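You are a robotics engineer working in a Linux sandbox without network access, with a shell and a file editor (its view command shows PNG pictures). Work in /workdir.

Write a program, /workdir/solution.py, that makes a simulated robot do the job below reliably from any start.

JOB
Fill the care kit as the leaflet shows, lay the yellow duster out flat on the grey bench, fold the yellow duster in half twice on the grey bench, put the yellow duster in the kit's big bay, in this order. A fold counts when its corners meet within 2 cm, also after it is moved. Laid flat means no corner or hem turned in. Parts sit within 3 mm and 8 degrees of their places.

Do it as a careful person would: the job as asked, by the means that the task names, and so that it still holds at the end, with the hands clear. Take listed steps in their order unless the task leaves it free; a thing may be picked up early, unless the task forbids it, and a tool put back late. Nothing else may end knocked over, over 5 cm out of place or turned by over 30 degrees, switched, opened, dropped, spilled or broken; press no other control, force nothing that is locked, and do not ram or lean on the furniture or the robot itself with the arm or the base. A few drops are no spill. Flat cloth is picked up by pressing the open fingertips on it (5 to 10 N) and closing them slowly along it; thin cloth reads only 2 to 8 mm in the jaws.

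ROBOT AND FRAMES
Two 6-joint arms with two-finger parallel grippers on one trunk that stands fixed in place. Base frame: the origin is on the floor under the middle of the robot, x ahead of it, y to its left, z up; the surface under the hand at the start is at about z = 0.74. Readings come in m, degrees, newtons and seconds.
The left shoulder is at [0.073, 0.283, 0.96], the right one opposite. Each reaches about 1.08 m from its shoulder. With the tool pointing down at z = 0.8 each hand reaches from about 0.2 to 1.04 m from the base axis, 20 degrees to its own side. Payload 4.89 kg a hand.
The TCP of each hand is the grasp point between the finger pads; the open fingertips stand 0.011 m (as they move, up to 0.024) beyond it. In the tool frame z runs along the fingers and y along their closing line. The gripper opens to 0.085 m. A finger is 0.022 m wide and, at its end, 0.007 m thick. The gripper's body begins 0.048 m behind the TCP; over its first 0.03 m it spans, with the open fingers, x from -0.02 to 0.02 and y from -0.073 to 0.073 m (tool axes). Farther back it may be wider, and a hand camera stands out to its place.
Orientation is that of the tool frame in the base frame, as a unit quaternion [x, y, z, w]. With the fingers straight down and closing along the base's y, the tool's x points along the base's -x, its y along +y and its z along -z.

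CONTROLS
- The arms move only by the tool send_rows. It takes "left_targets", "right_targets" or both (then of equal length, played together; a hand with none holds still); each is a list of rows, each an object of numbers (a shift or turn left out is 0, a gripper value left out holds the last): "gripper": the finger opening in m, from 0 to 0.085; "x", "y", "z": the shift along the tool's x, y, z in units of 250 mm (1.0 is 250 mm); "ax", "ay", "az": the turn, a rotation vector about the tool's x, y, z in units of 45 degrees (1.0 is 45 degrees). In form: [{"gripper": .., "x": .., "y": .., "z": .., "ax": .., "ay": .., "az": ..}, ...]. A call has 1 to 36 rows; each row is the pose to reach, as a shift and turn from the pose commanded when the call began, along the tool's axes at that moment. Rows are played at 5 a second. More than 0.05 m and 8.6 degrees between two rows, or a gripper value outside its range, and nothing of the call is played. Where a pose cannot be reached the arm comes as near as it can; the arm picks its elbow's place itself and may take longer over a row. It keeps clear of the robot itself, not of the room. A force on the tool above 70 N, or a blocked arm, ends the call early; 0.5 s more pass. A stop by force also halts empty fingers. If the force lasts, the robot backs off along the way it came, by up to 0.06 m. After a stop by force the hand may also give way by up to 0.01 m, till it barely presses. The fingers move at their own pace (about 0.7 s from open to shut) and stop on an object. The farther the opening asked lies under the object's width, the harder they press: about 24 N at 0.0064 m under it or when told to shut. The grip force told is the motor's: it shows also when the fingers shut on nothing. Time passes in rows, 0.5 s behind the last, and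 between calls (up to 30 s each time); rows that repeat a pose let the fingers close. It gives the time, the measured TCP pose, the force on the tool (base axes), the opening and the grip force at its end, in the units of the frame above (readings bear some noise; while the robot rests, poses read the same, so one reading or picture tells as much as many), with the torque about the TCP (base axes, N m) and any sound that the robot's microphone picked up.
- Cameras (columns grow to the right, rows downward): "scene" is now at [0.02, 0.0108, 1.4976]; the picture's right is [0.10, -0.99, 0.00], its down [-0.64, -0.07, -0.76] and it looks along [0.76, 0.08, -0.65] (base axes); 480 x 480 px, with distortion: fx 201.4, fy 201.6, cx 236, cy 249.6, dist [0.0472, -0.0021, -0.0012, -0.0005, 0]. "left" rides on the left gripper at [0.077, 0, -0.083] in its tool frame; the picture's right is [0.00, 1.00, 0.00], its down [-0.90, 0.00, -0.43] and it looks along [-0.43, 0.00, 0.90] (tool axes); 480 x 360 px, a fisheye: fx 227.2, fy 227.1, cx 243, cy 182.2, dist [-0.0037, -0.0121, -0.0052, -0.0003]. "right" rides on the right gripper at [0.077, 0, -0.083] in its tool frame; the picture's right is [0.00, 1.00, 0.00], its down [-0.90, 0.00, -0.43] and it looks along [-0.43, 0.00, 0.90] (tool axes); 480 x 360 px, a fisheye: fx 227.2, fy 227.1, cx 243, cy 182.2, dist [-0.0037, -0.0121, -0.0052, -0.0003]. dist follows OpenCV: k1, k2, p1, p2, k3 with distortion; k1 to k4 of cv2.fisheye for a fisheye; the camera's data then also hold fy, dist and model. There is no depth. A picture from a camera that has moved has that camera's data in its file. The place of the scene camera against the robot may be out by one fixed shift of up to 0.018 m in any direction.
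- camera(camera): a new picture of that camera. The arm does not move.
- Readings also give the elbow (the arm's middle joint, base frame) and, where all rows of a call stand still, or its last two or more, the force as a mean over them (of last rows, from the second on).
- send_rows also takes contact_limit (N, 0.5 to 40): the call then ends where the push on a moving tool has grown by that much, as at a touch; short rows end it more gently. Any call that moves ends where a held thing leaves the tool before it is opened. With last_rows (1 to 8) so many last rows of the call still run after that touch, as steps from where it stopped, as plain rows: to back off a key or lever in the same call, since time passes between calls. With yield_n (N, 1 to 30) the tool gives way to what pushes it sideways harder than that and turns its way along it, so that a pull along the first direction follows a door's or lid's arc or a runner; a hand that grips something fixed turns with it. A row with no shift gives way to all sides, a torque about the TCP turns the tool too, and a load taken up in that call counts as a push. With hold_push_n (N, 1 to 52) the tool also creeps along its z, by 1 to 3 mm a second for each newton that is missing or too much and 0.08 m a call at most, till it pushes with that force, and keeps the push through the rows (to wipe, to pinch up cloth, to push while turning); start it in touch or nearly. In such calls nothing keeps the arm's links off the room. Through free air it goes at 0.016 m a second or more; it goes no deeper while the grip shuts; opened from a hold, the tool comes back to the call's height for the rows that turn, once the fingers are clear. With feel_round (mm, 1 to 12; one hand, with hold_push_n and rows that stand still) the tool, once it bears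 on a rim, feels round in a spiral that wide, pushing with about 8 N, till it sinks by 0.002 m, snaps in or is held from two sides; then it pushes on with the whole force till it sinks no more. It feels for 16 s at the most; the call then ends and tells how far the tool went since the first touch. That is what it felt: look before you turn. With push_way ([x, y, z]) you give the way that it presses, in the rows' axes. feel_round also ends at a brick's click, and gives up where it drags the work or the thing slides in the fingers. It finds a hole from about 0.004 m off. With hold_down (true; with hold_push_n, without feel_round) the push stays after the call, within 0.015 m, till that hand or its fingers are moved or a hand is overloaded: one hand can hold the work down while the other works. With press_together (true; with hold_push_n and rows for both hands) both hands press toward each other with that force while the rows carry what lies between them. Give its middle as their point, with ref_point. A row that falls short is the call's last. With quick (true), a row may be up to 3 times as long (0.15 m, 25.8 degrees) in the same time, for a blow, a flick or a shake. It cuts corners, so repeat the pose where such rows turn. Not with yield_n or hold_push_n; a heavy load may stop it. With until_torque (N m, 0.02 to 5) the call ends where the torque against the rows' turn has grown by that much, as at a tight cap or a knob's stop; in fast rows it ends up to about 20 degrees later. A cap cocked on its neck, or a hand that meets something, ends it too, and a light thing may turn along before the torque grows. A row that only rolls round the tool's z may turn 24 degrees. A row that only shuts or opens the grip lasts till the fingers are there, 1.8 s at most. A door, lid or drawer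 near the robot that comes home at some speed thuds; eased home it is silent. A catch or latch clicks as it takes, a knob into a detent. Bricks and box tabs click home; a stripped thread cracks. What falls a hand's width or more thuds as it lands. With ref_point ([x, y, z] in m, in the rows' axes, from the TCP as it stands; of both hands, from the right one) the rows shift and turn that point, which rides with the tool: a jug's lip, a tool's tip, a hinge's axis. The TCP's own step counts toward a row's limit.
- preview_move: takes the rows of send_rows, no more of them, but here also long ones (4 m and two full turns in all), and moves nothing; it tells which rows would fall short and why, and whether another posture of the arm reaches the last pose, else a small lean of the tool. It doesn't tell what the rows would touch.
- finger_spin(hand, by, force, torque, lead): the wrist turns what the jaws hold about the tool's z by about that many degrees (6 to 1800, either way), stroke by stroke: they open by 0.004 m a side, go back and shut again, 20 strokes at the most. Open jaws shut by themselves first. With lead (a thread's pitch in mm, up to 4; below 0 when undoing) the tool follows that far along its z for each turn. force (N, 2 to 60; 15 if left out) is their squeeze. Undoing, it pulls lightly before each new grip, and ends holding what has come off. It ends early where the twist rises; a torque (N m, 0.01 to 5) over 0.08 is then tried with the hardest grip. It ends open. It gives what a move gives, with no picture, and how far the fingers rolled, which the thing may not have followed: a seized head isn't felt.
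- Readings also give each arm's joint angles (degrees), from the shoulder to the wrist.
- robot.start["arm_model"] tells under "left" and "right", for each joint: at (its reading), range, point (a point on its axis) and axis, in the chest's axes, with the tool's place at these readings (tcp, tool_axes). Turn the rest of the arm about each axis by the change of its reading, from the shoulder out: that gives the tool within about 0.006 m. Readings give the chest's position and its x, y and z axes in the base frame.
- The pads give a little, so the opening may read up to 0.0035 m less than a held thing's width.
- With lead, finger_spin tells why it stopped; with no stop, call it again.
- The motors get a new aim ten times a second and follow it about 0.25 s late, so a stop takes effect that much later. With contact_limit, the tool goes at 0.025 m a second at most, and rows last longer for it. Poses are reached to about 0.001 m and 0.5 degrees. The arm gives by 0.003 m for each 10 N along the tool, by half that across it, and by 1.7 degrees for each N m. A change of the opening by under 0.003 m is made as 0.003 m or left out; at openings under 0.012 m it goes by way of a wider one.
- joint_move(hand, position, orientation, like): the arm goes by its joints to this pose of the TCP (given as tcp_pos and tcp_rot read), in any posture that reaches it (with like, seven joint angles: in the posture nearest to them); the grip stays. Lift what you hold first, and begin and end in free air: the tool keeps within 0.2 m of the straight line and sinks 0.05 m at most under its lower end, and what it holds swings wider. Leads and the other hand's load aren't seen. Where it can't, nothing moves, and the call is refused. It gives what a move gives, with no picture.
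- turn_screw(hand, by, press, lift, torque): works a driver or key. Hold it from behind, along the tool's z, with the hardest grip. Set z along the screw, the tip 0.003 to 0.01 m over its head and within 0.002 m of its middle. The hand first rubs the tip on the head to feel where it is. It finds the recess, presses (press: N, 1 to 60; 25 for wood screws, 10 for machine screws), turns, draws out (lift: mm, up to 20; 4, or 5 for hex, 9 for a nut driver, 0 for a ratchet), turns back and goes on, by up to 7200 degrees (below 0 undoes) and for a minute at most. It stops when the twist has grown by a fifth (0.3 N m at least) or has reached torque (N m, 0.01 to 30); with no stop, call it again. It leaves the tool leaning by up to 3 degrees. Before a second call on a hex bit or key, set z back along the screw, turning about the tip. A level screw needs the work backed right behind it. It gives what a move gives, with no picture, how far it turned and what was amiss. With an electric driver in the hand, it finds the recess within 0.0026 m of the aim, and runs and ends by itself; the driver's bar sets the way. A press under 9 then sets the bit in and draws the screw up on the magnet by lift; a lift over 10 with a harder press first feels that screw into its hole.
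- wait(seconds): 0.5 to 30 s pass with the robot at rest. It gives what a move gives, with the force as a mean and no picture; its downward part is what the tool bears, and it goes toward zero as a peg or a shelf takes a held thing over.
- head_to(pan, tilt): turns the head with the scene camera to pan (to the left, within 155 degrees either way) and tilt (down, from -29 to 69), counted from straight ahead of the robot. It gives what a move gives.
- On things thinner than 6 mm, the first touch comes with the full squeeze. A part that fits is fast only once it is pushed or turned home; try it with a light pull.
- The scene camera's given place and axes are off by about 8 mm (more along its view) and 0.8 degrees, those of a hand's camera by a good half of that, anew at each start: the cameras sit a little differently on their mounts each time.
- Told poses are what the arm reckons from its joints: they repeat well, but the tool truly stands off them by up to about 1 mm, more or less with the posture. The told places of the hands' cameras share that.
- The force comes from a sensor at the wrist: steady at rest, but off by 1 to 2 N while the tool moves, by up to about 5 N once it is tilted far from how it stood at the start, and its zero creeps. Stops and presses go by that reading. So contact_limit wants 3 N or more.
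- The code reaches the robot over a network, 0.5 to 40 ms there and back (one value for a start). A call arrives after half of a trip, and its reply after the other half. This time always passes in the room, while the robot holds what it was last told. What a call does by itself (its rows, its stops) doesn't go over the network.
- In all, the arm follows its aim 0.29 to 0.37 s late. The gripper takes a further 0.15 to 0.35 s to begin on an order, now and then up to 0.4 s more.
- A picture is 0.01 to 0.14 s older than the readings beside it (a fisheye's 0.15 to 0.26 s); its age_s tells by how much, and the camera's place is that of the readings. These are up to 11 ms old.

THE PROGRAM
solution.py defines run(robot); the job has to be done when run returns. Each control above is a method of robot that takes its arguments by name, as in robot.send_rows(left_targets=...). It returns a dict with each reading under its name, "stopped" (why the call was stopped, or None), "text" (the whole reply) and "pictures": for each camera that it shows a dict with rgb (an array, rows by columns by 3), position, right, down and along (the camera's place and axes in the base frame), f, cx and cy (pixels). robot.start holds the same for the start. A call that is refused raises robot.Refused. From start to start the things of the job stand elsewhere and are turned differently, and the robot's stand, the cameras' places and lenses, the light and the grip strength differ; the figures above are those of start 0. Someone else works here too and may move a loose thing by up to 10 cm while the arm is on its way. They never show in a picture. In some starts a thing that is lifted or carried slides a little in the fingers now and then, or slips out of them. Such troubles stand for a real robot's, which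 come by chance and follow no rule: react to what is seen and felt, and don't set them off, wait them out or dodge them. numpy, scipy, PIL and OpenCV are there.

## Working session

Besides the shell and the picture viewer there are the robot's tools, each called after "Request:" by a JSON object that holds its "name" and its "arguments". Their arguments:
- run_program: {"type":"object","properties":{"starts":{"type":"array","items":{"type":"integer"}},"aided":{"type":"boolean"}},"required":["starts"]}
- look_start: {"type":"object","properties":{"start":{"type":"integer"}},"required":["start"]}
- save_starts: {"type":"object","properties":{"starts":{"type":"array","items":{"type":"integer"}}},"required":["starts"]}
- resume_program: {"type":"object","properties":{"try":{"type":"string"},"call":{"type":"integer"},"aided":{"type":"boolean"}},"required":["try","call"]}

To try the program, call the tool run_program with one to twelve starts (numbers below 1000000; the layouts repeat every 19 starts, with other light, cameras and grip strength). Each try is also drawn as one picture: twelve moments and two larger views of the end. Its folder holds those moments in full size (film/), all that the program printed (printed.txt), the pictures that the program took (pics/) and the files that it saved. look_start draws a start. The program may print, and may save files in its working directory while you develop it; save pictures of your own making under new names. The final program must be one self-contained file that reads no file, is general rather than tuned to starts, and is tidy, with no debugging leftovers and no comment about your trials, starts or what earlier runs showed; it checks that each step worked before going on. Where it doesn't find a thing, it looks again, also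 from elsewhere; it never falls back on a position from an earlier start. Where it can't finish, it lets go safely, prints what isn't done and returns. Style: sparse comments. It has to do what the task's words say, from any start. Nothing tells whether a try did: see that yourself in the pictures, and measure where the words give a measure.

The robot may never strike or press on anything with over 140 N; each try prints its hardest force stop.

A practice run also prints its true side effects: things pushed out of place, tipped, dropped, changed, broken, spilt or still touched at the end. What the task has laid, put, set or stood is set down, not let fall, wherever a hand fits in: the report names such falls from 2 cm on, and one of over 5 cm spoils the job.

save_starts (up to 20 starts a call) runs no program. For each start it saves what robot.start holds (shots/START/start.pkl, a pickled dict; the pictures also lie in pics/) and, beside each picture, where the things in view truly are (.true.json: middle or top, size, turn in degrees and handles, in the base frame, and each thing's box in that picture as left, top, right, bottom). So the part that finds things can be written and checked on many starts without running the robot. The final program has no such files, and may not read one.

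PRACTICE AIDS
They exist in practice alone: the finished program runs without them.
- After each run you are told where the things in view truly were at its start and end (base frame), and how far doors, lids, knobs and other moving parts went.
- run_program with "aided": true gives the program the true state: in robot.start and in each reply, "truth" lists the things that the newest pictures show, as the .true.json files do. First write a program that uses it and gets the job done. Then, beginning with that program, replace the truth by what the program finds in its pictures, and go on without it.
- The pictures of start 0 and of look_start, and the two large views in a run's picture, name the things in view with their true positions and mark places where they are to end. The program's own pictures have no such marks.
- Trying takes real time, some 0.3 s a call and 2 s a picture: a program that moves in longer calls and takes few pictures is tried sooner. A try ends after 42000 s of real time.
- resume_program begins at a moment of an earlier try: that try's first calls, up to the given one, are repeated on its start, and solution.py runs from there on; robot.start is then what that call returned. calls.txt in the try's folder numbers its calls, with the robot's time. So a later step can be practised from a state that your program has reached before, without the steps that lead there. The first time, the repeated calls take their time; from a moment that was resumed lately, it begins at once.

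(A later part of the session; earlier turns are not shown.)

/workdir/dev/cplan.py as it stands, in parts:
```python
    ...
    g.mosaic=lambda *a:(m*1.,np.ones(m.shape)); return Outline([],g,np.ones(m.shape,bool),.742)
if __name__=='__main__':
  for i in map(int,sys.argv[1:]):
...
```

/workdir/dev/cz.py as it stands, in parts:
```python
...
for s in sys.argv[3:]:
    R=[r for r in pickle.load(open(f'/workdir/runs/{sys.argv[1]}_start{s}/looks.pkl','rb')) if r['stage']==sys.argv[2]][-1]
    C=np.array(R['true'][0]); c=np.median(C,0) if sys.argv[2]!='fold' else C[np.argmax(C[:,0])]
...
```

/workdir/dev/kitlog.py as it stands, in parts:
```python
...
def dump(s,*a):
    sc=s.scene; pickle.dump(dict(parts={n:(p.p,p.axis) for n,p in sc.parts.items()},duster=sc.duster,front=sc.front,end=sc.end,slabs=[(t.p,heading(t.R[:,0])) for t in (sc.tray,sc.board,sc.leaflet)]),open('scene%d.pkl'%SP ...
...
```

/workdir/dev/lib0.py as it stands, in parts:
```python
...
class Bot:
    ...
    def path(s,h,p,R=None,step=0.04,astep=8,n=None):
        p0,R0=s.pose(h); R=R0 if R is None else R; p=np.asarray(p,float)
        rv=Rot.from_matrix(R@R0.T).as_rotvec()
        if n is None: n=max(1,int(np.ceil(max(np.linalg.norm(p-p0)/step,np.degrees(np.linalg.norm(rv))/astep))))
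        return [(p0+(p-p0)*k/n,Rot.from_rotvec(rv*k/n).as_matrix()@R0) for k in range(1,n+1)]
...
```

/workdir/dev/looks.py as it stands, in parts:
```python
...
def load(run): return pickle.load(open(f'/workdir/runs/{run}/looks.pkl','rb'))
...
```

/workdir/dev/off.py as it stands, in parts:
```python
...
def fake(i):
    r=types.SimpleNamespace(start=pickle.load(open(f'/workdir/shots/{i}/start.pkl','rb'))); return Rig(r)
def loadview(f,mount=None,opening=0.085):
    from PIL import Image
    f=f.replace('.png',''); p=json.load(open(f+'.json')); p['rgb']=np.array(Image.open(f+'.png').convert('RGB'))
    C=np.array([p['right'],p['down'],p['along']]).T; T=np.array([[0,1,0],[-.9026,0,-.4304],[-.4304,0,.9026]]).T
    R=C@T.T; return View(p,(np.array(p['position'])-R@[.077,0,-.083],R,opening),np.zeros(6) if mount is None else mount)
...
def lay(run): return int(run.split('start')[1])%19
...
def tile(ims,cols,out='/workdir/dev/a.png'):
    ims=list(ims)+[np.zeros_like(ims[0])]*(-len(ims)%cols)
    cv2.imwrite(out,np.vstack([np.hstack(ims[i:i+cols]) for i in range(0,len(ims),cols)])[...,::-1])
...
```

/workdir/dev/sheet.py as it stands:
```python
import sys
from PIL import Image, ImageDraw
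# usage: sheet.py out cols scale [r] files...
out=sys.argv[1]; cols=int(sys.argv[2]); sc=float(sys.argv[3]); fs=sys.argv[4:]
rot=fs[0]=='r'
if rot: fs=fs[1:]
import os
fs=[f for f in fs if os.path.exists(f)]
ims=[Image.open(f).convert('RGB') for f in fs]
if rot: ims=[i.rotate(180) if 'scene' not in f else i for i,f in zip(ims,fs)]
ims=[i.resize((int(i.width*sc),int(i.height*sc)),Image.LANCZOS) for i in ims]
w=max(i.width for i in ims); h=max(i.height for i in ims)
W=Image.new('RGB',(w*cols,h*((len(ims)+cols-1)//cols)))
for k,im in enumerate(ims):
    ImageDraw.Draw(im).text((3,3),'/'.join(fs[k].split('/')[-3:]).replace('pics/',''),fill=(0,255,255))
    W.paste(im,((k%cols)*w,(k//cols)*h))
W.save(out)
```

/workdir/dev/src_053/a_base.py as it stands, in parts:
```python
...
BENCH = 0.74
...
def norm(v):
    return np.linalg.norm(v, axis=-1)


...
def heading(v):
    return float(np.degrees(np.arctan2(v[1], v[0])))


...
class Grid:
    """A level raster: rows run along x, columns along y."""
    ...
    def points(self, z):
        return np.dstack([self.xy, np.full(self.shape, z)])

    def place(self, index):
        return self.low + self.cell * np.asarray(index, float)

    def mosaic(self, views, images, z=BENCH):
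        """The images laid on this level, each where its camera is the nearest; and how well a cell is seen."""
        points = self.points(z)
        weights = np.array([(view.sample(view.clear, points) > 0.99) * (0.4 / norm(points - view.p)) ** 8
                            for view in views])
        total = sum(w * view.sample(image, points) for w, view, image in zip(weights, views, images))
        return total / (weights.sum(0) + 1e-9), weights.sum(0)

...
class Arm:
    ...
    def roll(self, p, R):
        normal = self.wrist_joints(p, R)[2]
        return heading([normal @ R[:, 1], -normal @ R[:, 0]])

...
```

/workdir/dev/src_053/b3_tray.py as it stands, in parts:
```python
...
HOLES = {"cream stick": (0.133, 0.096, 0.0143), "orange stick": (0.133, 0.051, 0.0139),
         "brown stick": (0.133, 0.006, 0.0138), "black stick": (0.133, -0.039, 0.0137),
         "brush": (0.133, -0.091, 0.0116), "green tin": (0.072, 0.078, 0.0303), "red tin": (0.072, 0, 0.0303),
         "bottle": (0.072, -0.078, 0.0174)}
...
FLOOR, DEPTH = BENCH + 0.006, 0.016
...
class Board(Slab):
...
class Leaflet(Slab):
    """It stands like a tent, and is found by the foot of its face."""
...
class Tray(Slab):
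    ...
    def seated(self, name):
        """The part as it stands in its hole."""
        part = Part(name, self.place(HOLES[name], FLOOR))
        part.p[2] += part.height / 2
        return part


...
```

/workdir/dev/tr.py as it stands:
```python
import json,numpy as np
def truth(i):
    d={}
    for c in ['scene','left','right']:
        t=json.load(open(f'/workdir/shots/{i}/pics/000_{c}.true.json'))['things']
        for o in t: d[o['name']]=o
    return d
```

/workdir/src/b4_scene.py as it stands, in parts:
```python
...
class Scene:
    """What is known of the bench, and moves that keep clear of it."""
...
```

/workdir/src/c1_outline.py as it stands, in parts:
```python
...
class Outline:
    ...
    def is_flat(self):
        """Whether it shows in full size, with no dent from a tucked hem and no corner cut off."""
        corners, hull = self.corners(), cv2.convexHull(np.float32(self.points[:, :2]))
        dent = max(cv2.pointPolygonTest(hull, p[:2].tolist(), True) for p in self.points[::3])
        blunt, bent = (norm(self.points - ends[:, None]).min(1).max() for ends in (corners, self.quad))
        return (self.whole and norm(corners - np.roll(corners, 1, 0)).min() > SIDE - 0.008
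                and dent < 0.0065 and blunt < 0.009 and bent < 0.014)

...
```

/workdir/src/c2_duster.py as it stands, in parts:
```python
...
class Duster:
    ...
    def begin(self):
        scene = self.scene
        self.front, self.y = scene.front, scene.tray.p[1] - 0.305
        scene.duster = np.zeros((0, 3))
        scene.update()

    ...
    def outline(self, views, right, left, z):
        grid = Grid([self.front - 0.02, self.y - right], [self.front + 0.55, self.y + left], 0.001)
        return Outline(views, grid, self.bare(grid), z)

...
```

```bash
cd /workdir && cat > dev/replay.py <<'E'
"""Offline look at the pictures of an unaided try: survey from its own pictures, then the cloth looks."""
from off import *
import os,re
def allpics(run): return sorted(((int(os.path.basename(f).split('_')[0]),os.path.basename(f).split('_')[1][:-4],f) for f in glob.glob(f'/workdir/runs/{run}/pics/*.png') if 'scene' not in f and '/000_' not in f))
def survey(run):
    cache=f'/workdir/runs/{run}/survey.pkl'
    rig=fake(lay(run)); sc=Scene(rig); P=allpics(run)
    if not os.path.exists(cache):
        q={'left':[f for n,c,f in P if c=='left'],'right':[f for n,c,f in P if c=='right']}
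        def look(arm): return loadview(q[arm.side].pop(0),arm.mount)
        rig.look=look; rig.move=lambda *a,**k:None; sc.park=lambda a:None
        sc.views=lambda arm,wishes:[look(arm) for w in wishes]
        sc.survey()
        pickle.dump((rig.left.mount,rig.right.mount,sc.front,sc.end,[(t.p,heading(t.R[:,0])) for t in (sc.tray,sc.board,sc.leaflet)]),open(cache,'wb'))
    a,b,sc.front,sc.end,sl=pickle.load(open(cache,'rb')); rig.left.mount[:]=a; rig.right.mount[:]=b
    sc.tray,sc.board,sc.leaflet=Tray(*sl[0]),Board(*sl[1]),Leaflet(*sl[2])
    sc.parts={n:sc.tray.seated(n) for n in HOLES}
    return sc,P
def clothlooks(run):
    sc,P=survey(run); d=Duster(sc); d.begin(); out=[]
    for (n,c,f),(m,e,g) in zip(P,P[1:]):
        if c=='left' and e=='right' and m==n+1 and n>100:
            vs=[loadview(f,sc.rig.left.mount),loadview(g,sc.rig.right.mount)]
            out.append((n,vs))
    return d,out
def pict(d,vs,z=BENCH+.002,sc=.5,label=''):
    g=Grid([d.front-.02,d.y-.24],[d.front+.42,d.y+.24],.001)
    im=np.dstack([g.mosaic(vs,[v.rgb[...,c].astype(np.float32) for v in vs],z)[0] for c in range(3)]).clip(0,255).astype(np.uint8)
    px=lambda p:tuple(int(v) for v in ((np.asarray(p[:2])-g.low)/g.cell)[::-1])
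    try:
        o=d.outline(vs,.38,.44,z); cv2.polylines(im,[np.array([px(c) for c in o.points[::3]])],True,(0,0,255),1)
    except Trouble: pass
    im=cv2.resize(np.ascontiguousarray(im[::-1,::-1]),None,fx=sc,fy=sc,interpolation=cv2.INTER_AREA)
    cv2.putText(im,label,(2,12),0,.42,(255,255,255),1); return im
def flaws(o):
    corners,hull=o.corners(),cv2.convexHull(np.float32(o.points[:,:2]))
    dent=max(cv2.pointPolygonTest(hull,p[:2].tolist(),True) for p in o.points[::3])
    blunt,bent=(norm(o.points-e[:,None]).min(1).max() for e in (corners,o.quad))
    return 'area %.2f whole %d sides %s dent %.1f blunt %.1f bent %.1f flat %d'%(o.area,o.whole,np.round(norm(corners-np.roll(corners,1,0))*1e3),dent*1e3,blunt*1e3,bent*1e3,o.is_flat())
if __name__=='__main__':
    ims=[]
    for run in sys.argv[3:]:
        run,_,ks=run.partition(':')
        d,L=clothlooks(run); print(run,d.front,d.y)
        if ks: L=[L[k] for q in ks.split(',') for k in (range(int(q.split('_')[0]),int(q.split('_')[1])+1) if '_' in q else [int(q)])]
        for k,(n,vs) in enumerate(L):
            try: print(k,n,flaws(d.outline(vs,.38,.44,BENCH+.002)))
            except Trouble as t: print(k,n,t)
            ims.append(pict(d,vs,sc=float(sys.argv[2]),label='%s %d'%(run[-4:],n)))
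    tile(ims,int(sys.argv[1]))
E
cd dev; time python3 replay.py 10 0.33 059_start1004
```

```text
059_start1004 0.405 -0.07031576388900024
0 321 area 0.17 whole 1 sides [139. 122. 148.  91.] dent 16.0 blunt 10.4 bent 36.3 flat 0
1 339 area 0.39 whole 1 sides [129. 221. 158. 324.] dent 24.1 blunt 13.4 bent 26.9 flat 0
2 356 area 0.49 whole 1 sides [ 46. 313. 324. 284.] dent 24.7 blunt 47.0 bent 47.0 flat 0
3 373 area 0.46 whole 1 sides [198. 118. 261. 304.] dent 27.3 blunt 20.3 bent 26.4 flat 0
4 391 area 0.47 whole 1 sides [198. 111. 267. 310.] dent 27.9 blunt 9.9 bent 30.6 flat 0
5 406 area 0.38 whole 1 sides [317. 168. 276. 108.] dent 19.0 blunt 61.5 bent 61.5 flat 0
6 423 area 0.50 whole 1 sides [ 59. 330. 291. 261.] dent 13.2 blunt 5.3 bent 16.2 flat 0
7 440 area 0.56 whole 1 sides [263. 136. 275. 253.] dent 26.1 blunt 14.6 bent 35.9 flat 0
8 457 area 0.92 whole 1 sides [286. 304. 298. 291.] dent 11.8 blunt 7.7 bent 22.5 flat 0
9 474 area 0.96 whole 1 sides [303. 295. 312. 301.] dent 22.7 blunt 10.5 bent 24.4 flat 0
10 491 area 1.01 whole 1 sides [311. 307. 308. 306.] dent 6.1 blunt 11.5 bent 23.4 flat 0
11 508 area 0.98 whole 1 sides [306. 304. 312. 311.] dent 13.9 blunt 8.5 bent 18.7 flat 0
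12 524 area 1.01 whole 1 sides [309. 306. 319. 315.] dent 5.5 blunt 11.5 bent 22.7 flat 0
13 541 area 1.02 whole 1 sides [319. 303. 313. 320.] dent 2.8 blunt 7.4 bent 16.3 flat 0
14 559 area 1.01 whole 1 sides [308. 305. 313. 319.] dent 3.1 blunt 8.1 bent 17.5 flat 0
15 576 area 1.02 whole 1 sides [314. 305. 315. 318.] dent 4.8 blunt 8.1 bent 16.7 flat 0
16 592 area 1.02 whole 1 sides [312. 308. 319. 320.] dent 2.8 blunt 11.3 bent 20.9 flat 0
17 609 area 1.02 whole 1 sides [319. 303. 313. 319.] dent 2.8 blunt 8.0 bent 17.1 flat 0
18 626 area 1.02 whole 1 sides [312. 308. 319. 319.] dent 3.2 blunt 10.5 bent 20.2 flat 0
19 642 area 1.02 whole 1 sides [315. 305. 312. 317.] dent 2.2 blunt 7.9 bent 16.5 flat 0
20 659 area 1.02 whole 1 sides [312. 307. 318. 318.] dent 3.1 blunt 10.1 bent 20.0 flat 0
21 675 area 1.03 whole 1 sides [320. 305. 315. 320.] dent 2.7 blunt 7.8 bent 16.2 flat 0
22 692 area 0.99 whole 1 sides [283. 308. 318. 316.] dent 4.9 blunt 11.0 bent 20.3 flat 0
23 709 area 1.02 whole 1 sides [318. 302. 313. 318.] dent 2.5 blunt 7.9 bent 16.4 flat 0
24 725 area 1.03 whole 1 sides [319. 303. 315. 320.] dent 2.6 blunt 7.2 bent 15.3 flat 0
25 742 area 1.03 whole 1 sides [320. 303. 315. 321.] dent 2.8 blunt 7.7 bent 16.1 flat 0
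26 758 area 1.00 whole 1 sides [304. 304. 314. 319.] dent 2.6 blunt 7.6 bent 15.4 flat 0
27 775 area 0.99 whole 1 sides [294. 306. 316. 315.] dent 7.8 blunt 8.2 bent 15.9 flat 0
28 792 area 0.94 whole 1 sides [275. 295. 313. 314.] dent 10.0 blunt 7.6 bent 15.7 flat 0
29 809 area 0.93 whole 1 sides [276. 288. 315. 313.] dent 8.3 blunt 7.2 bent 15.2 flat 0
30 825 area 0.93 whole 1 sides [279. 304. 309. 311.] dent 14.7 blunt 7.3 bent 14.9 flat 0
31 842 area 0.96 whole 1 sides [296. 307. 313. 311.] dent 25.3 blunt 7.5 bent 16.5 flat 0
32 858 area 1.01 whole 0 sides [312. 310. 304. 312.] dent 3.7 blunt 10.6 bent 20.7 flat 0
33 875 area 1.02 whole 1 sides [317. 305. 314. 320.] dent 2.7 blunt 7.2 bent 15.4 flat 0
34 891 area 1.03 whole 1 sides [321. 305. 315. 321.] dent 2.8 blunt 7.1 bent 15.3 flat 0
35 907 area 1.03 whole 1 sides [312. 308. 321. 319.] dent 2.7 blunt 10.0 bent 18.5 flat 0
36 924 area 1.01 whole 1 sides [320. 306. 300. 317.] dent 3.4 blunt 7.7 bent 16.1 flat 0
37 940 area 1.00 whole 1 sides [283. 308. 319. 316.] dent 5.9 blunt 10.2 bent 19.3 flat 0
38 957 area 1.01 whole 1 sides [319. 304. 303. 318.] dent 3.4 blunt 7.9 bent 16.1 flat 0
39 973 area 1.02 whole 1 sides [316. 307. 313. 320.] dent 3.3 blunt 7.9 bent 15.9 flat 0
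40 989 area 1.03 whole 1 sides [318. 307. 313. 320.] dent 2.9 blunt 7.9 bent 15.8 flat 0
41 1006 area 1.03 whole 1 sides [320. 305. 316. 321.] dent 2.5 blunt 7.4 bent 14.9 flat 0
42 1023 area 1.03 whole 1 sides [320. 305. 316. 321.] dent 2.7 blunt 7.4 bent 14.4 flat 0
43 1040 area 1.02 whole 1 sides [313. 306. 317. 318.] dent 4.4 blunt 7.1 bent 14.9 flat 0
44 1056 area 1.00 whole 1 sides [305. 308. 312. 317.] dent 3.3 blunt 7.4 bent 15.6 flat 0
45 1072 area 0.99 whole 1 sides [311. 307. 303. 316.] dent 7.5 blunt 6.9 bent 14.2 flat 0
46 1089 area 1.03 whole 1 sides [316. 308. 315. 319.] dent 3.2 blunt 7.3 bent 14.9 flat 0
47 1105 area 0.97 whole 1 sides [322. 306. 281. 321.] dent 11.6 blunt 7.8 bent 15.0 flat 0
48 1121 area 0.93 whole 1 sides [284. 309. 290. 319.] dent 2.6 blunt 9.2 bent 17.6 flat 0
49 1138 area 0.91 whole 1 sides [323. 276. 301. 286.] dent 3.1 blunt 7.7 bent 15.8 flat 0
50 1154 area 0.81 whole 1 sides [247. 308. 251. 321.] dent 8.3 blunt 9.8 bent 17.0 flat 0
51 1170 area 0.78 whole 1 sides [247. 309. 228. 320.] dent 3.0 blunt 9.6 bent 17.6 flat 0
52 1186 area 0.90 whole 0 sides [276. 312. 288. 320.] dent 23.0 blunt 9.1 bent 6.3 flat 0
53 1203 area 0.87 whole 1 sides [282. 313. 255. 321.] dent 2.5 blunt 6.0 bent 8.5 flat 0
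54 1219 area 0.82 whole 1 sides [283. 312. 241. 319.] dent 17.9 blunt 7.1 bent 10.4 flat 0
55 1235 area 0.79 whole 1 sides [248. 313. 230. 314.] dent 5.7 blunt 6.6 bent 17.8 flat 0
real	0m45.431s
user	0m41.918s
sys	0m2.889s
```

```bash
cd /workdir/dev && python3 replay.py 4 0.8 059_start1004:8,9,10,12,13,16,42,52 >/dev/null; cp a.png b.png; python3 sheet.py a.png 2 1.6 r ../runs/059_start1004/pics/{541_left,542_right,1023_left,1024_right}.png
```

```text
(no output)
```

View /workdir/dev/b.png

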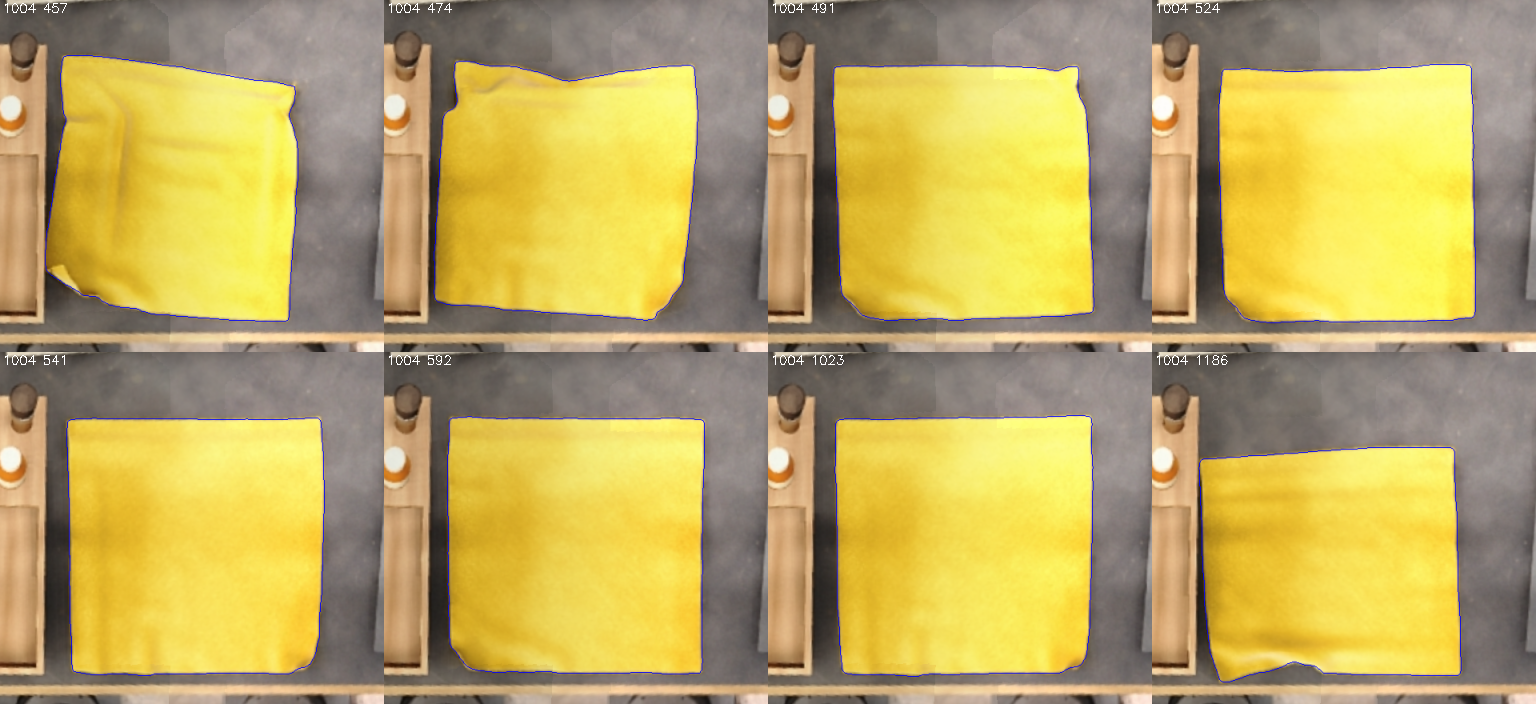

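View /workdir/dev/a.png

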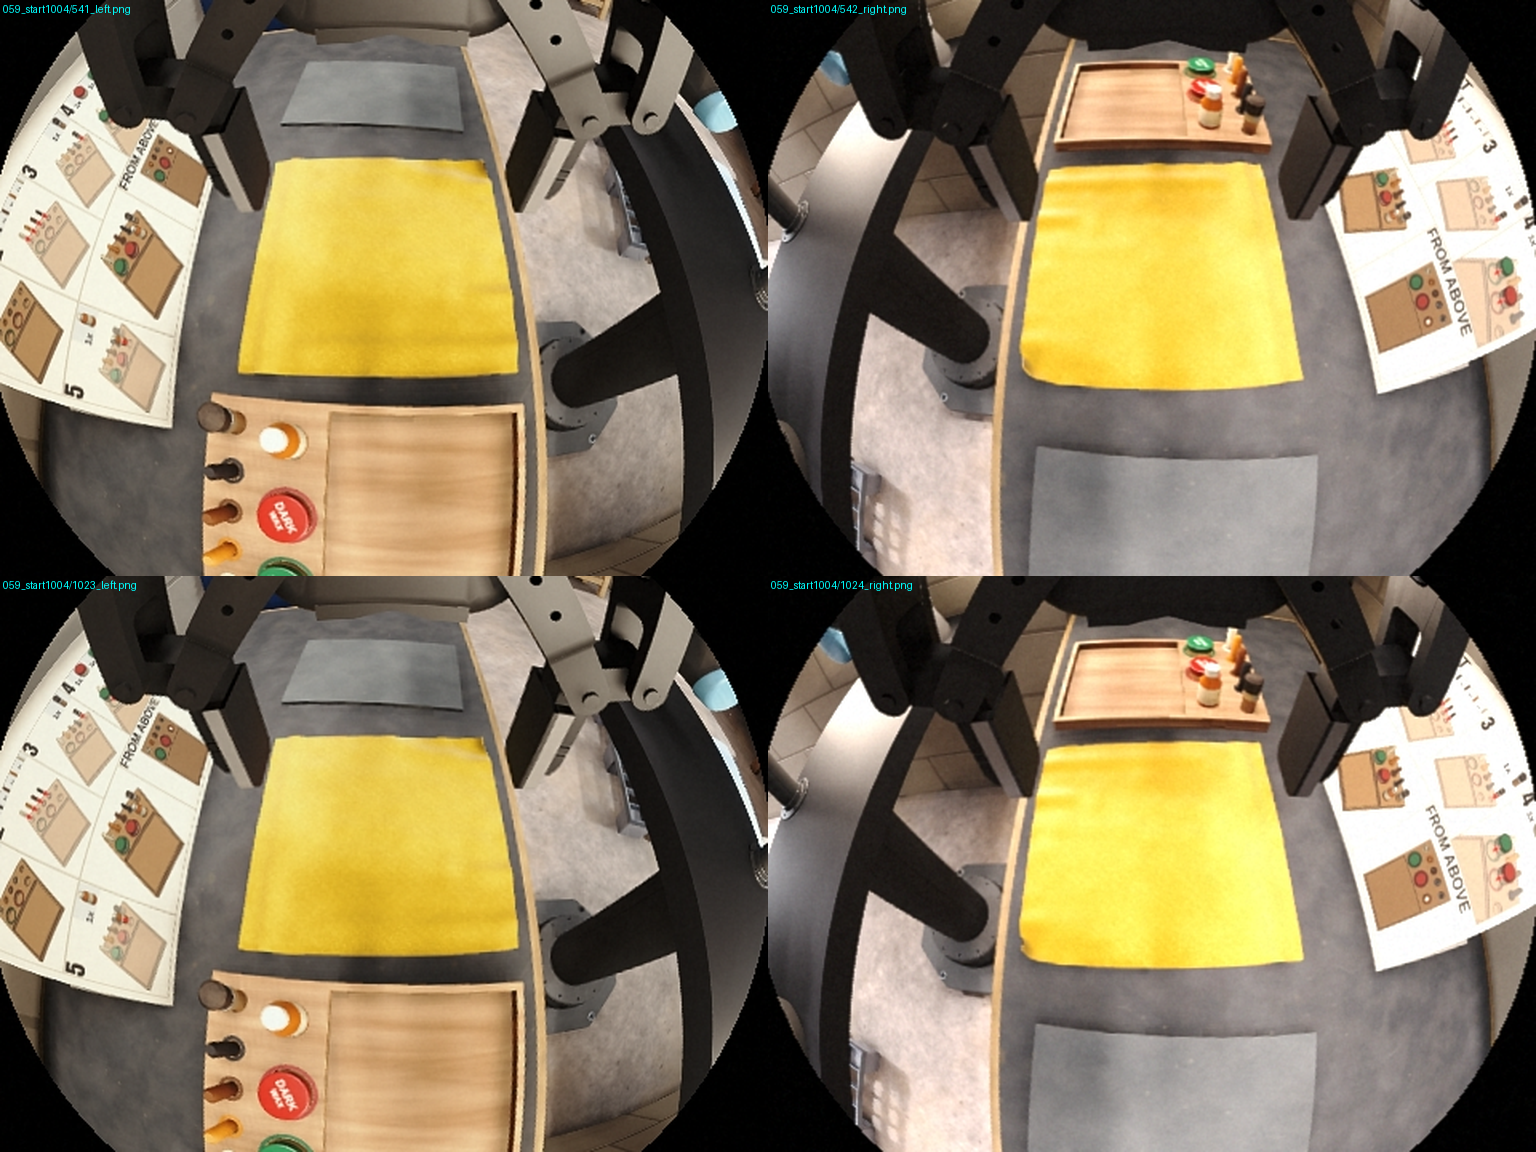

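```bash
cd /workdir/dev && python3 replay.py 6 0.52 059_start1004:26_31,44_55 >/dev/null; for s in 1000 1001 1002 1003 1006 1007 1008 1009 1010 1011; do python3 - <<E &
from replay import *
d,L=clothlooks('059_start$s'); out=['== $s']
for k,(n,vs) in enumerate(L):
    try: out.append('%d %d %s'%(k,n,flaws(d.outline(vs,.38,.44,BENCH+.002))))
    except Trouble as t: out.append('%d %d %s'%(k,n,t))
print('\n'.join(out))
E
wait; done
```

```text
== 1000
0 374 area 0.18 whole 1 sides [135. 144. 153.  51.] dent 47.8 blunt 11.4 bent 35.6 flat 0
1 392 area 0.68 whole 1 sides [308. 253. 214. 220.] dent 22.6 blunt 11.6 bent 24.1 flat 0
2 409 area 0.86 whole 1 sides [295. 242. 294. 309.] dent 9.1 blunt 4.1 bent 11.9 flat 0
3 426 area 0.99 whole 1 sides [315. 312. 309. 313.] dent 15.2 blunt 4.9 bent 9.4 flat 0
4 443 area 0.95 whole 1 sides [321. 317. 262. 313.] dent 2.8 blunt 7.0 bent 11.7 flat 0
5 461 area 0.90 whole 1 sides [296. 313. 261. 315.] dent 13.0 blunt 6.0 bent 10.7 flat 0
6 478 area 0.97 whole 1 sides [317. 313. 287. 318.] dent 13.0 blunt 5.3 bent 7.1 flat 0
7 495 area 0.99 whole 1 sides [296. 315. 319. 293.] dent 4.2 blunt 11.5 bent 22.7 flat 0
8 512 area 1.02 whole 1 sides [319. 312. 314. 316.] dent 3.2 blunt 4.8 bent 6.5 flat 1
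9 524 area 0.51 whole 1 sides [321. 155. 321. 155.] dent 4.0 blunt 5.7 bent 6.7 flat 0
10 536 area 0.25 whole 1 sides [168. 156. 156. 150.] dent 35.0 blunt 8.6 bent 9.6 flat 0
11 543 area 0.26 whole 1 sides [165. 162. 160. 159.] dent 1.9 blunt 5.0 bent 5.5 flat 0
12 562 area 0.26 whole 1 sides [162. 154. 164. 159.] dent 2.8 blunt 6.3 bent 6.2 flat 0
== 1001
0 266 area 0.17 whole 1 sides [139. 200. 173.  60.] dent 38.4 blunt 24.4 bent 26.1 flat 0
1 284 area 0.54 whole 1 sides [ 67. 319. 298. 396.] dent 14.2 blunt 14.6 bent 9.5 flat 0
2 302 area 0.98 whole 1 sides [312. 313. 293. 314.] dent 7.6 blunt 3.9 bent 5.4 flat 0
3 319 area 1.03 whole 1 sides [316. 312. 317. 318.] dent 3.2 blunt 4.2 bent 5.0 flat 1
4 332 area 0.51 whole 1 sides [322. 153. 324. 151.] dent 2.5 blunt 5.6 bent 6.6 flat 0
5 344 area 0.26 whole 1 sides [177. 154. 172. 148.] dent 37.7 blunt 4.5 bent 4.5 flat 0
6 351 area 0.27 whole 1 sides [162. 161. 163. 161.] dent 2.0 blunt 8.5 bent 9.4 flat 0
7 371 area 0.26 whole 1 sides [162. 162. 162. 158.] dent 3.0 blunt 9.0 bent 10.3 flat 0
== 1002
0 251 area 0.19 whole 1 sides [147. 159. 152.  88.] dent 38.0 blunt 11.3 bent 37.0 flat 0
1 269 area 0.47 whole 1 sides [ 87. 217. 308. 391.] dent 20.5 blunt 13.7 bent 3.5 flat 0
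2 286 area 0.48 whole 1 sides [281. 289. 339.  77.] dent 19.3 blunt 14.9 bent 18.6 flat 0
3 304 area 0.49 whole 0 sides [311. 361.  64. 307.] dent 17.2 blunt 17.9 bent 8.9 flat 0
4 319 area 0.30 whole 1 sides [ 48. 221. 156. 326.] dent 11.1 blunt 7.3 bent 21.9 flat 0
5 337 area 0.47 whole 1 sides [280. 313.  28. 368.] dent 13.0 blunt 11.9 bent 37.5 flat 0
6 354 area 0.73 whole 1 sides [314. 302. 279. 188.] dent 22.6 blunt 8.4 bent 17.5 flat 0
7 371 area 0.97 whole 1 sides [287. 315. 319. 322.] dent 16.0 blunt 5.0 bent 7.1 flat 0
8 388 area 1.03 whole 1 sides [316. 317. 316. 320.] dent 3.7 blunt 5.2 bent 7.1 flat 1
9 401 area 0.51 whole 1 sides [322. 155. 318. 156.] dent 3.4 blunt 5.4 bent 7.1 flat 0
10 413 area 0.26 whole 1 sides [171. 160. 171. 153.] dent 45.1 blunt 6.3 bent 5.4 flat 0
11 420 area 0.27 whole 1 sides [165. 162. 163. 161.] dent 1.4 blunt 7.1 bent 7.8 flat 0
12 439 area 0.27 whole 1 sides [163. 161. 166. 161.] dent 2.1 blunt 6.6 bent 7.8 flat 0
== 1003
0 280 area 0.18 whole 1 sides [ 62. 146. 166. 157.] dent 29.5 blunt 13.7 bent 30.2 flat 0
1 297 area 0.48 whole 1 sides [308. 276.  13. 329.] dent 47.3 blunt 27.1 bent 30.7 flat 0
2 315 area 0.90 whole 1 sides [285. 305. 285. 310.] dent 8.7 blunt 4.6 bent 11.3 flat 0
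3 332 area 0.85 whole 1 sides [315. 282. 297. 280.] dent 24.7 blunt 10.2 bent 8.4 flat 0
4 350 area 0.96 whole 1 sides [299. 316. 296. 302.] dent 11.4 blunt 5.6 bent 9.7 flat 0
5 367 area 0.98 whole 1 sides [320. 313. 304. 312.] dent 30.9 blunt 11.9 bent 9.8 flat 0
6 384 area 0.98 whole 1 sides [310. 313. 305. 302.] dent 6.7 blunt 4.4 bent 9.0 flat 0
7 401 area 1.01 whole 1 sides [319. 313. 315. 315.] dent 18.9 blunt 7.3 bent 6.9 flat 0
8 418 area 0.96 whole 1 sides [286. 312. 312. 311.] dent 7.9 blunt 4.9 bent 6.8 flat 0
9 435 area 0.99 whole 1 sides [315. 312. 316. 313.] dent 20.6 blunt 5.9 bent 7.1 flat 0
10 452 area 1.02 whole 1 sides [318. 312. 314. 317.] dent 3.0 blunt 4.3 bent 6.1 flat 1
11 465 area 0.52 whole 1 sides [323. 157. 321. 156.] dent 4.0 blunt 5.8 bent 6.7 flat 0
12 476 area 0.25 whole 1 sides [168. 154. 154. 152.] dent 32.3 blunt 4.5 bent 4.1 flat 0
13 483 area 0.27 whole 1 sides [164. 161. 165. 163.] dent 1.8 blunt 8.4 bent 8.5 flat 0
14 502 area 0.27 whole 1 sides [164. 157. 165. 159.] dent 2.0 blunt 5.7 bent 6.1 flat 0
== 1006
0 283 area 0.19 whole 1 sides [150. 156. 153.  87.] dent 20.3 blunt 7.0 bent 32.1 flat 0
1 300 area 0.49 whole 1 sides [243. 105. 240. 410.] dent 21.5 blunt 44.5 bent 44.5 flat 0
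2 318 area 0.48 whole 0 sides [282. 286. 103. 273.] dent 14.9 blunt 15.7 bent 17.5 flat 0
3 335 area 0.47 whole 1 sides [ 36. 273. 251. 377.] dent 17.3 blunt 17.0 bent 29.7 flat 0
4 351 area 0.38 whole 1 sides [271. 208. 311.  45.] dent 18.0 blunt 8.5 bent 36.7 flat 0
5 368 area 0.41 whole 0 sides [282. 225. 307.  46.] dent 17.3 blunt 4.9 bent 31.8 flat 0
6 385 area 0.41 whole 1 sides [298. 236. 300.  49.] dent 12.0 blunt 9.4 bent 15.7 flat 0
7 400 area 0.18 whole 1 sides [ 39. 222. 138. 142.] dent 19.1 blunt 6.4 bent 28.8 flat 0
8 417 area 0.61 whole 1 sides [263. 187. 294. 278.] dent 23.1 blunt 14.8 bent 5.3 flat 0
9 434 area 0.81 whole 1 sides [322. 285. 282. 247.] dent 8.8 blunt 5.2 bent 3.9 flat 0
10 451 area 0.96 whole 1 sides [292. 316. 320. 280.] dent 9.0 blunt 5.4 bent 9.0 flat 0
11 468 area 1.02 whole 1 sides [317. 313. 315. 318.] dent 2.2 blunt 4.8 bent 5.7 flat 1
12 480 area 0.52 whole 1 sides [322. 158. 322. 156.] dent 5.8 blunt 7.2 bent 7.7 flat 0
13 492 area 0.26 whole 1 sides [162. 161. 173. 150.] dent 38.1 blunt 4.7 bent 4.3 flat 0
14 499 area 0.27 whole 1 sides [168. 168. 158. 163.] dent 3.9 blunt 6.2 bent 5.9 flat 0
15 518 area 0.27 whole 1 sides [158. 161. 168. 162.] dent 3.2 blunt 7.2 bent 8.3 flat 0
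== 1007
0 291 area 0.17 whole 1 sides [127. 181. 165.  66.] dent 41.5 blunt 12.5 bent 24.5 flat 0
1 309 area 0.49 whole 1 sides [268. 216. 132. 419.] dent 30.3 blunt 61.3 bent 61.3 flat 0
2 326 area 0.86 whole 0 sides [291. 249. 295. 321.] dent 17.3 blunt 4.7 bent 18.1 flat 0
3 343 area 1.03 whole 1 sides [318. 314. 317. 319.] dent 4.4 blunt 3.3 bent 3.6 flat 1
4 356 area 0.51 whole 1 sides [320. 158. 322. 155.] dent 4.0 blunt 3.8 bent 5.1 flat 0
5 368 area 0.25 whole 1 sides [181. 160. 156. 152.] dent 49.7 blunt 5.9 bent 2.7 flat 0
6 375 area 0.27 whole 1 sides [160. 162. 159. 164.] dent 1.9 blunt 7.6 bent 7.8 flat 0
7 394 area 0.26 whole 1 sides [160. 164. 163. 159.] dent 1.9 blunt 7.6 bent 7.7 flat 0
== 1008
0 278 area 0.22 whole 1 sides [138. 191. 166. 101.] dent 36.7 blunt 11.6 bent 25.3 flat 0
1 296 area 0.49 whole 1 sides [ 67. 253. 310. 450.] dent 13.8 blunt 19.5 bent 10.2 flat 0
2 313 area 0.48 whole 1 sides [422. 231.  81. 286.] dent 15.0 blunt 15.6 bent 14.4 flat 0
3 330 area 0.46 whole 1 sides [ 68. 257. 285. 413.] dent 20.0 blunt 17.0 bent 9.0 flat 0
4 346 area 0.21 whole 1 sides [ 35. 254. 139. 251.] dent 21.1 blunt 11.6 bent 13.5 flat 0
5 357 area 0.21 whole 1 sides [ 31. 236. 136. 259.] dent 9.4 blunt 13.0 bent 19.6 flat 0
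6 374 area 0.26 whole 1 sides [ 43. 272. 166. 249.] dent 34.3 blunt 17.7 bent 24.4 flat 0
7 391 area 0.62 whole 1 sides [294. 272. 180. 267.] dent 24.7 blunt 8.1 bent 9.5 flat 0
8 408 area 0.85 whole 1 sides [313. 272. 317. 248.] dent 7.6 blunt 11.2 bent 12.0 flat 0
9 425 area 0.96 whole 1 sides [275. 311. 321. 310.] dent 8.6 blunt 6.2 bent 16.0 flat 0
10 442 area 0.96 whole 1 sides [287. 308. 312. 320.] dent 13.8 blunt 7.1 bent 15.6 flat 0
11 458 area 0.89 whole 1 sides [298. 282. 274. 314.] dent 15.4 blunt 6.8 bent 14.8 flat 0
12 475 area 1.03 whole 1 sides [314. 315. 319. 320.] dent 2.5 blunt 5.6 bent 5.4 flat 1
13 488 area 0.51 whole 1 sides [322. 153. 320. 156.] dent 3.8 blunt 5.4 bent 5.9 flat 0
14 500 area 0.25 whole 1 sides [168. 157. 160. 154.] dent 35.9 blunt 2.9 bent 1.0 flat 0
15 507 area 0.27 whole 1 sides [163. 166. 162. 165.] dent 2.6 blunt 5.4 bent 4.8 flat 0
16 526 area 0.27 whole 1 sides [161. 160. 164. 163.] dent 2.0 blunt 6.6 bent 7.4 flat 0
== 1009
0 358 area 0.18 whole 1 sides [ 59. 156. 178. 180.] dent 28.6 blunt 14.7 bent 15.1 flat 0
1 375 area 0.51 whole 1 sides [276. 340. 263.  80.] dent 30.2 blunt 39.3 bent 39.3 flat 0
2 392 area 0.56 whole 1 sides [196. 164. 304. 322.] dent 7.7 blunt 5.5 bent 7.8 flat 0
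3 409 area 0.95 whole 1 sides [320. 317. 270. 304.] dent 28.1 blunt 8.9 bent 25.4 flat 0
4 426 area 1.02 whole 1 sides [311. 314. 319. 317.] dent 2.6 blunt 4.4 bent 6.5 flat 1
5 439 area 0.51 whole 1 sides [325. 153. 320. 152.] dent 2.3 blunt 7.1 bent 9.5 flat 0
6 451 area 0.26 whole 1 sides [177. 154. 165. 149.] dent 37.0 blunt 5.9 bent 6.7 flat 0
7 458 area 0.27 whole 1 sides [163. 161. 163. 157.] dent 1.5 blunt 6.6 bent 7.5 flat 0
8 477 area 0.27 whole 1 sides [163. 156. 165. 161.] dent 1.1 blunt 7.2 bent 8.9 flat 0
== 1010
0 243 area 0.19 whole 1 sides [129. 202. 187.  99.] dent 42.1 blunt 42.9 bent 42.9 flat 0
1 261 area 0.35 whole 1 sides [ 82. 265. 145. 290.] dent 15.3 blunt 10.6 bent 25.5 flat 0
2 278 area 0.45 whole 1 sides [304. 453.  62. 298.] dent 44.3 blunt 71.8 bent 71.8 flat 0
3 296 area 0.66 whole 1 sides [210. 247. 294. 302.] dent 31.9 blunt 13.2 bent 19.7 flat 0
4 313 area 0.88 whole 1 sides [322. 291. 268. 313.] dent 15.7 blunt 6.2 bent 8.3 flat 0
5 331 area 1.03 whole 1 sides [316. 311. 318. 317.] dent 2.7 blunt 4.5 bent 8.1 flat 1
6 344 area 0.52 whole 1 sides [321. 156. 324. 158.] dent 3.8 blunt 5.2 bent 6.0 flat 0
7 356 area 0.27 whole 1 sides [171. 160. 173. 153.] dent 48.5 blunt 3.4 bent 4.2 flat 0
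8 363 area 0.27 whole 1 sides [165. 168. 162. 160.] dent 4.0 blunt 6.2 bent 5.9 flat 0
9 382 area 0.27 whole 1 sides [163. 161. 166. 162.] dent 2.2 blunt 6.4 bent 7.4 flat 0
== 1011
0 270 area 0.18 whole 1 sides [158. 148. 160.  73.] dent 22.8 blunt 9.2 bent 35.6 flat 0
1 287 area 0.55 whole 1 sides [295. 165. 198. 258.] dent 36.8 blunt 9.4 bent 23.0 flat 0
2 305 area 0.80 whole 1 sides [295. 237. 316. 263.] dent 28.4 blunt 5.4 bent 20.1 flat 0
3 322 area 1.03 whole 1 sides [320. 312. 312. 319.] dent 2.2 blunt 3.4 bent 5.6 flat 1
4 335 area 0.51 whole 1 sides [321. 154. 318. 155.] dent 3.5 blunt 4.8 bent 6.7 flat 0
5 347 area 0.26 whole 1 sides [161. 159. 164. 155.] dent 39.5 blunt 3.4 bent 3.9 flat 0
6 354 area 0.26 whole 1 sides [158. 162. 161. 163.] dent 2.5 blunt 4.7 bent 5.2 flat 0
7 374 area 0.26 whole 1 sides [162. 164. 159. 159.] dent 2.1 blunt 6.0 bent 6.4 flat 0
```

View /workdir/dev/a.png

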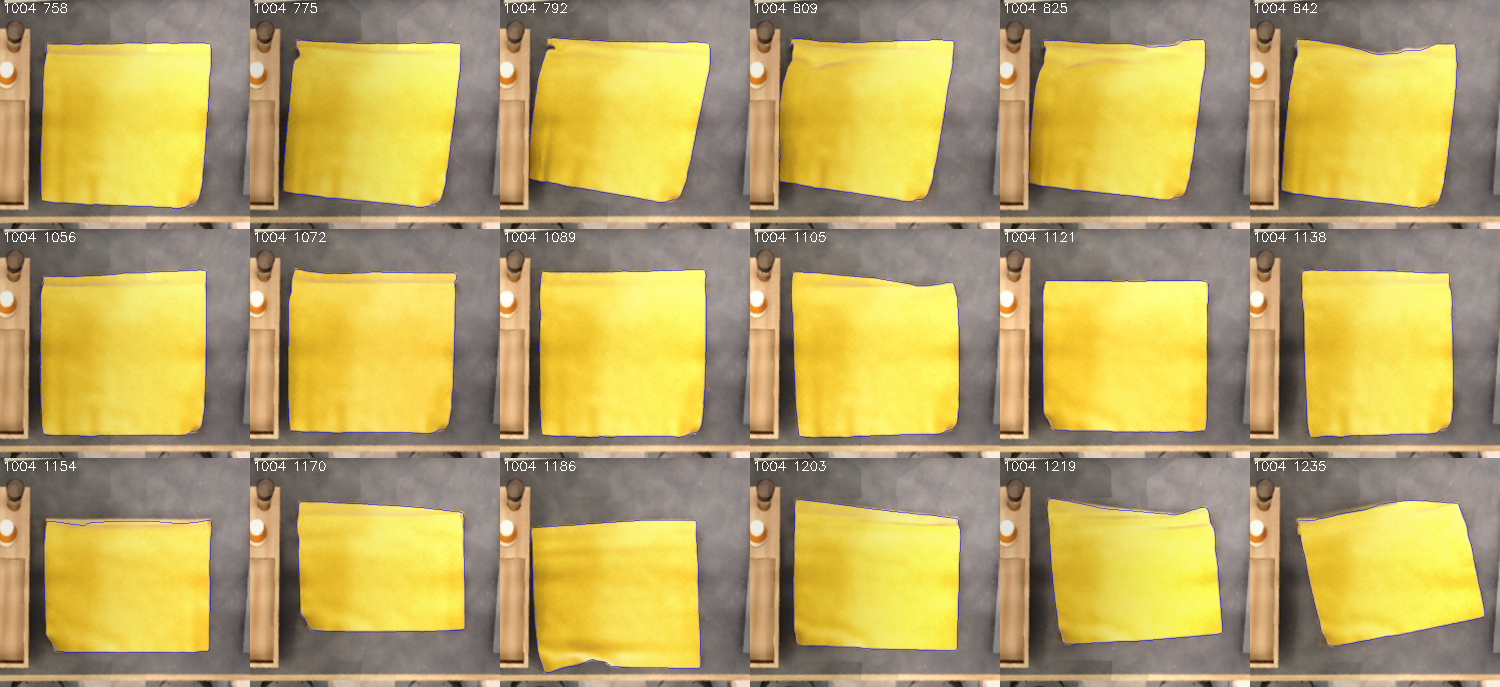

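```bash
cd /workdir/dev && cat > cd.py <<'E'
import sys,re,numpy as np
for l in sys.stdin:
    if '[[' not in l: continue
    c=np.array(eval(l[l.index('[['):l.index(']]')+2]))*1000; d=c[:,None]-c
    print(l[:l.index('[[')],'3D %.1f  level %.1f  from mean %.1f'%(np.linalg.norm(d,axis=2).max(),np.linalg.norm(d[...,:2],axis=2).max(),np.linalg.norm(c-c.mean(0),axis=1).max()))
E
python3 cd.py <<'E'
1000 [[0.62, 0.361, 0.756], [0.636, 0.357, 0.754], [0.62, 0.369, 0.747], [0.621, 0.363, 0.75]]
1001 [[0.503, 0.267, 0.75], [0.516, 0.266, 0.752], [0.503, 0.274, 0.747], [0.504, 0.271, 0.748]]
1002 [[0.515, 0.27, 0.747], [0.53, 0.26, 0.758], [0.514, 0.261, 0.75], [0.515, 0.263, 0.748]]
1003 [[0.462, 0.362, 0.751], [0.474, 0.365, 0.753], [0.459, 0.371, 0.748], [0.46, 0.364, 0.75]]
1006 [[0.579, 0.365, 0.747], [0.581, 0.359, 0.759], [0.568, 0.362, 0.756], [0.58, 0.36, 0.749]]
1007 [[0.571, 0.365, 0.747], [0.577, 0.36, 0.752], [0.569, 0.362, 0.751], [0.571, 0.363, 0.749]]
1008 [[0.571, 0.361, 0.758], [0.57, 0.361, 0.751], [0.565, 0.358, 0.753], [0.566, 0.358, 0.755]]
1009 [[0.458, 0.262, 0.752], [0.459, 0.263, 0.749], [0.458, 0.266, 0.747], [0.466, 0.262, 0.753]]
1010 [[0.57, 0.307, 0.749], [0.564, 0.314, 0.751], [0.582, 0.308, 0.754], [0.57, 0.308, 0.747]]
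1011 [[0.465, 0.261, 0.747], [0.464, 0.257, 0.748], [0.463, 0.255, 0.749], [0.469, 0.258, 0.753]]
E
cat > t9.py <<'E'
from replay import *
def ortho(vs,c,z,h=.1,cell=.0007,label=''):
    g=Grid(c[:2]-h,c[:2]+h,cell)
    im=np.dstack([g.mosaic(vs,[v.rgb[...,k].astype(np.float32) for v in vs],z)[0] for k in range(3)])
    im=((im/255)**2*255).clip(0,255).astype(np.uint8)[::-1,::-1][:280,:280].copy(); cv2.putText(im,label,(2,12),0,.42,(255,255,255),1); return im
ims=[]
for s in sys.argv[2:]:
    run=f'{sys.argv[1]}_start{s}'; d,L=clothlooks(run); P=allpics(run)
    for n,vs in L[-2:]:
        o=d.outline(vs,.38,.44,BENCH+.007); ims.append(ortho(vs,o.middle,BENCH+.007,label=f'{s} {n}'))
    f=[f for n,c,f in P if n>L[-1][0]+1 and c=='left'][0]; v=loadview(f,d.rig.left.mount)
    ims.append(ortho([v],d.scene.tray.place((-.065,0),0),FLOOR+.007,label=f[-12:]))
tile(ims,6)
E
python3 t9.py 059 1000 1002 1010 1001 1003 1006 1007 1011
```

```text
1000  3D 21.2  level 20.0  from mean 13.2
1001  3D 16.1  level 15.3  from mean 10.5
1002  3D 21.1  level 18.0  from mean 14.0
1003  3D 16.9  level 16.2  from mean 10.6
1006  3D 14.5  level 13.3  from mean 9.6
1007  3D 9.3  level 8.2  from mean 6.0
1008  3D 8.4  level 6.7  from mean 5.0
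1009  3D 10.8  level 8.9  from mean 6.5
1010  3D 19.2  level 19.0  from mean 11.2
1011  3D 7.8  level 6.7  from mean 5.3
```

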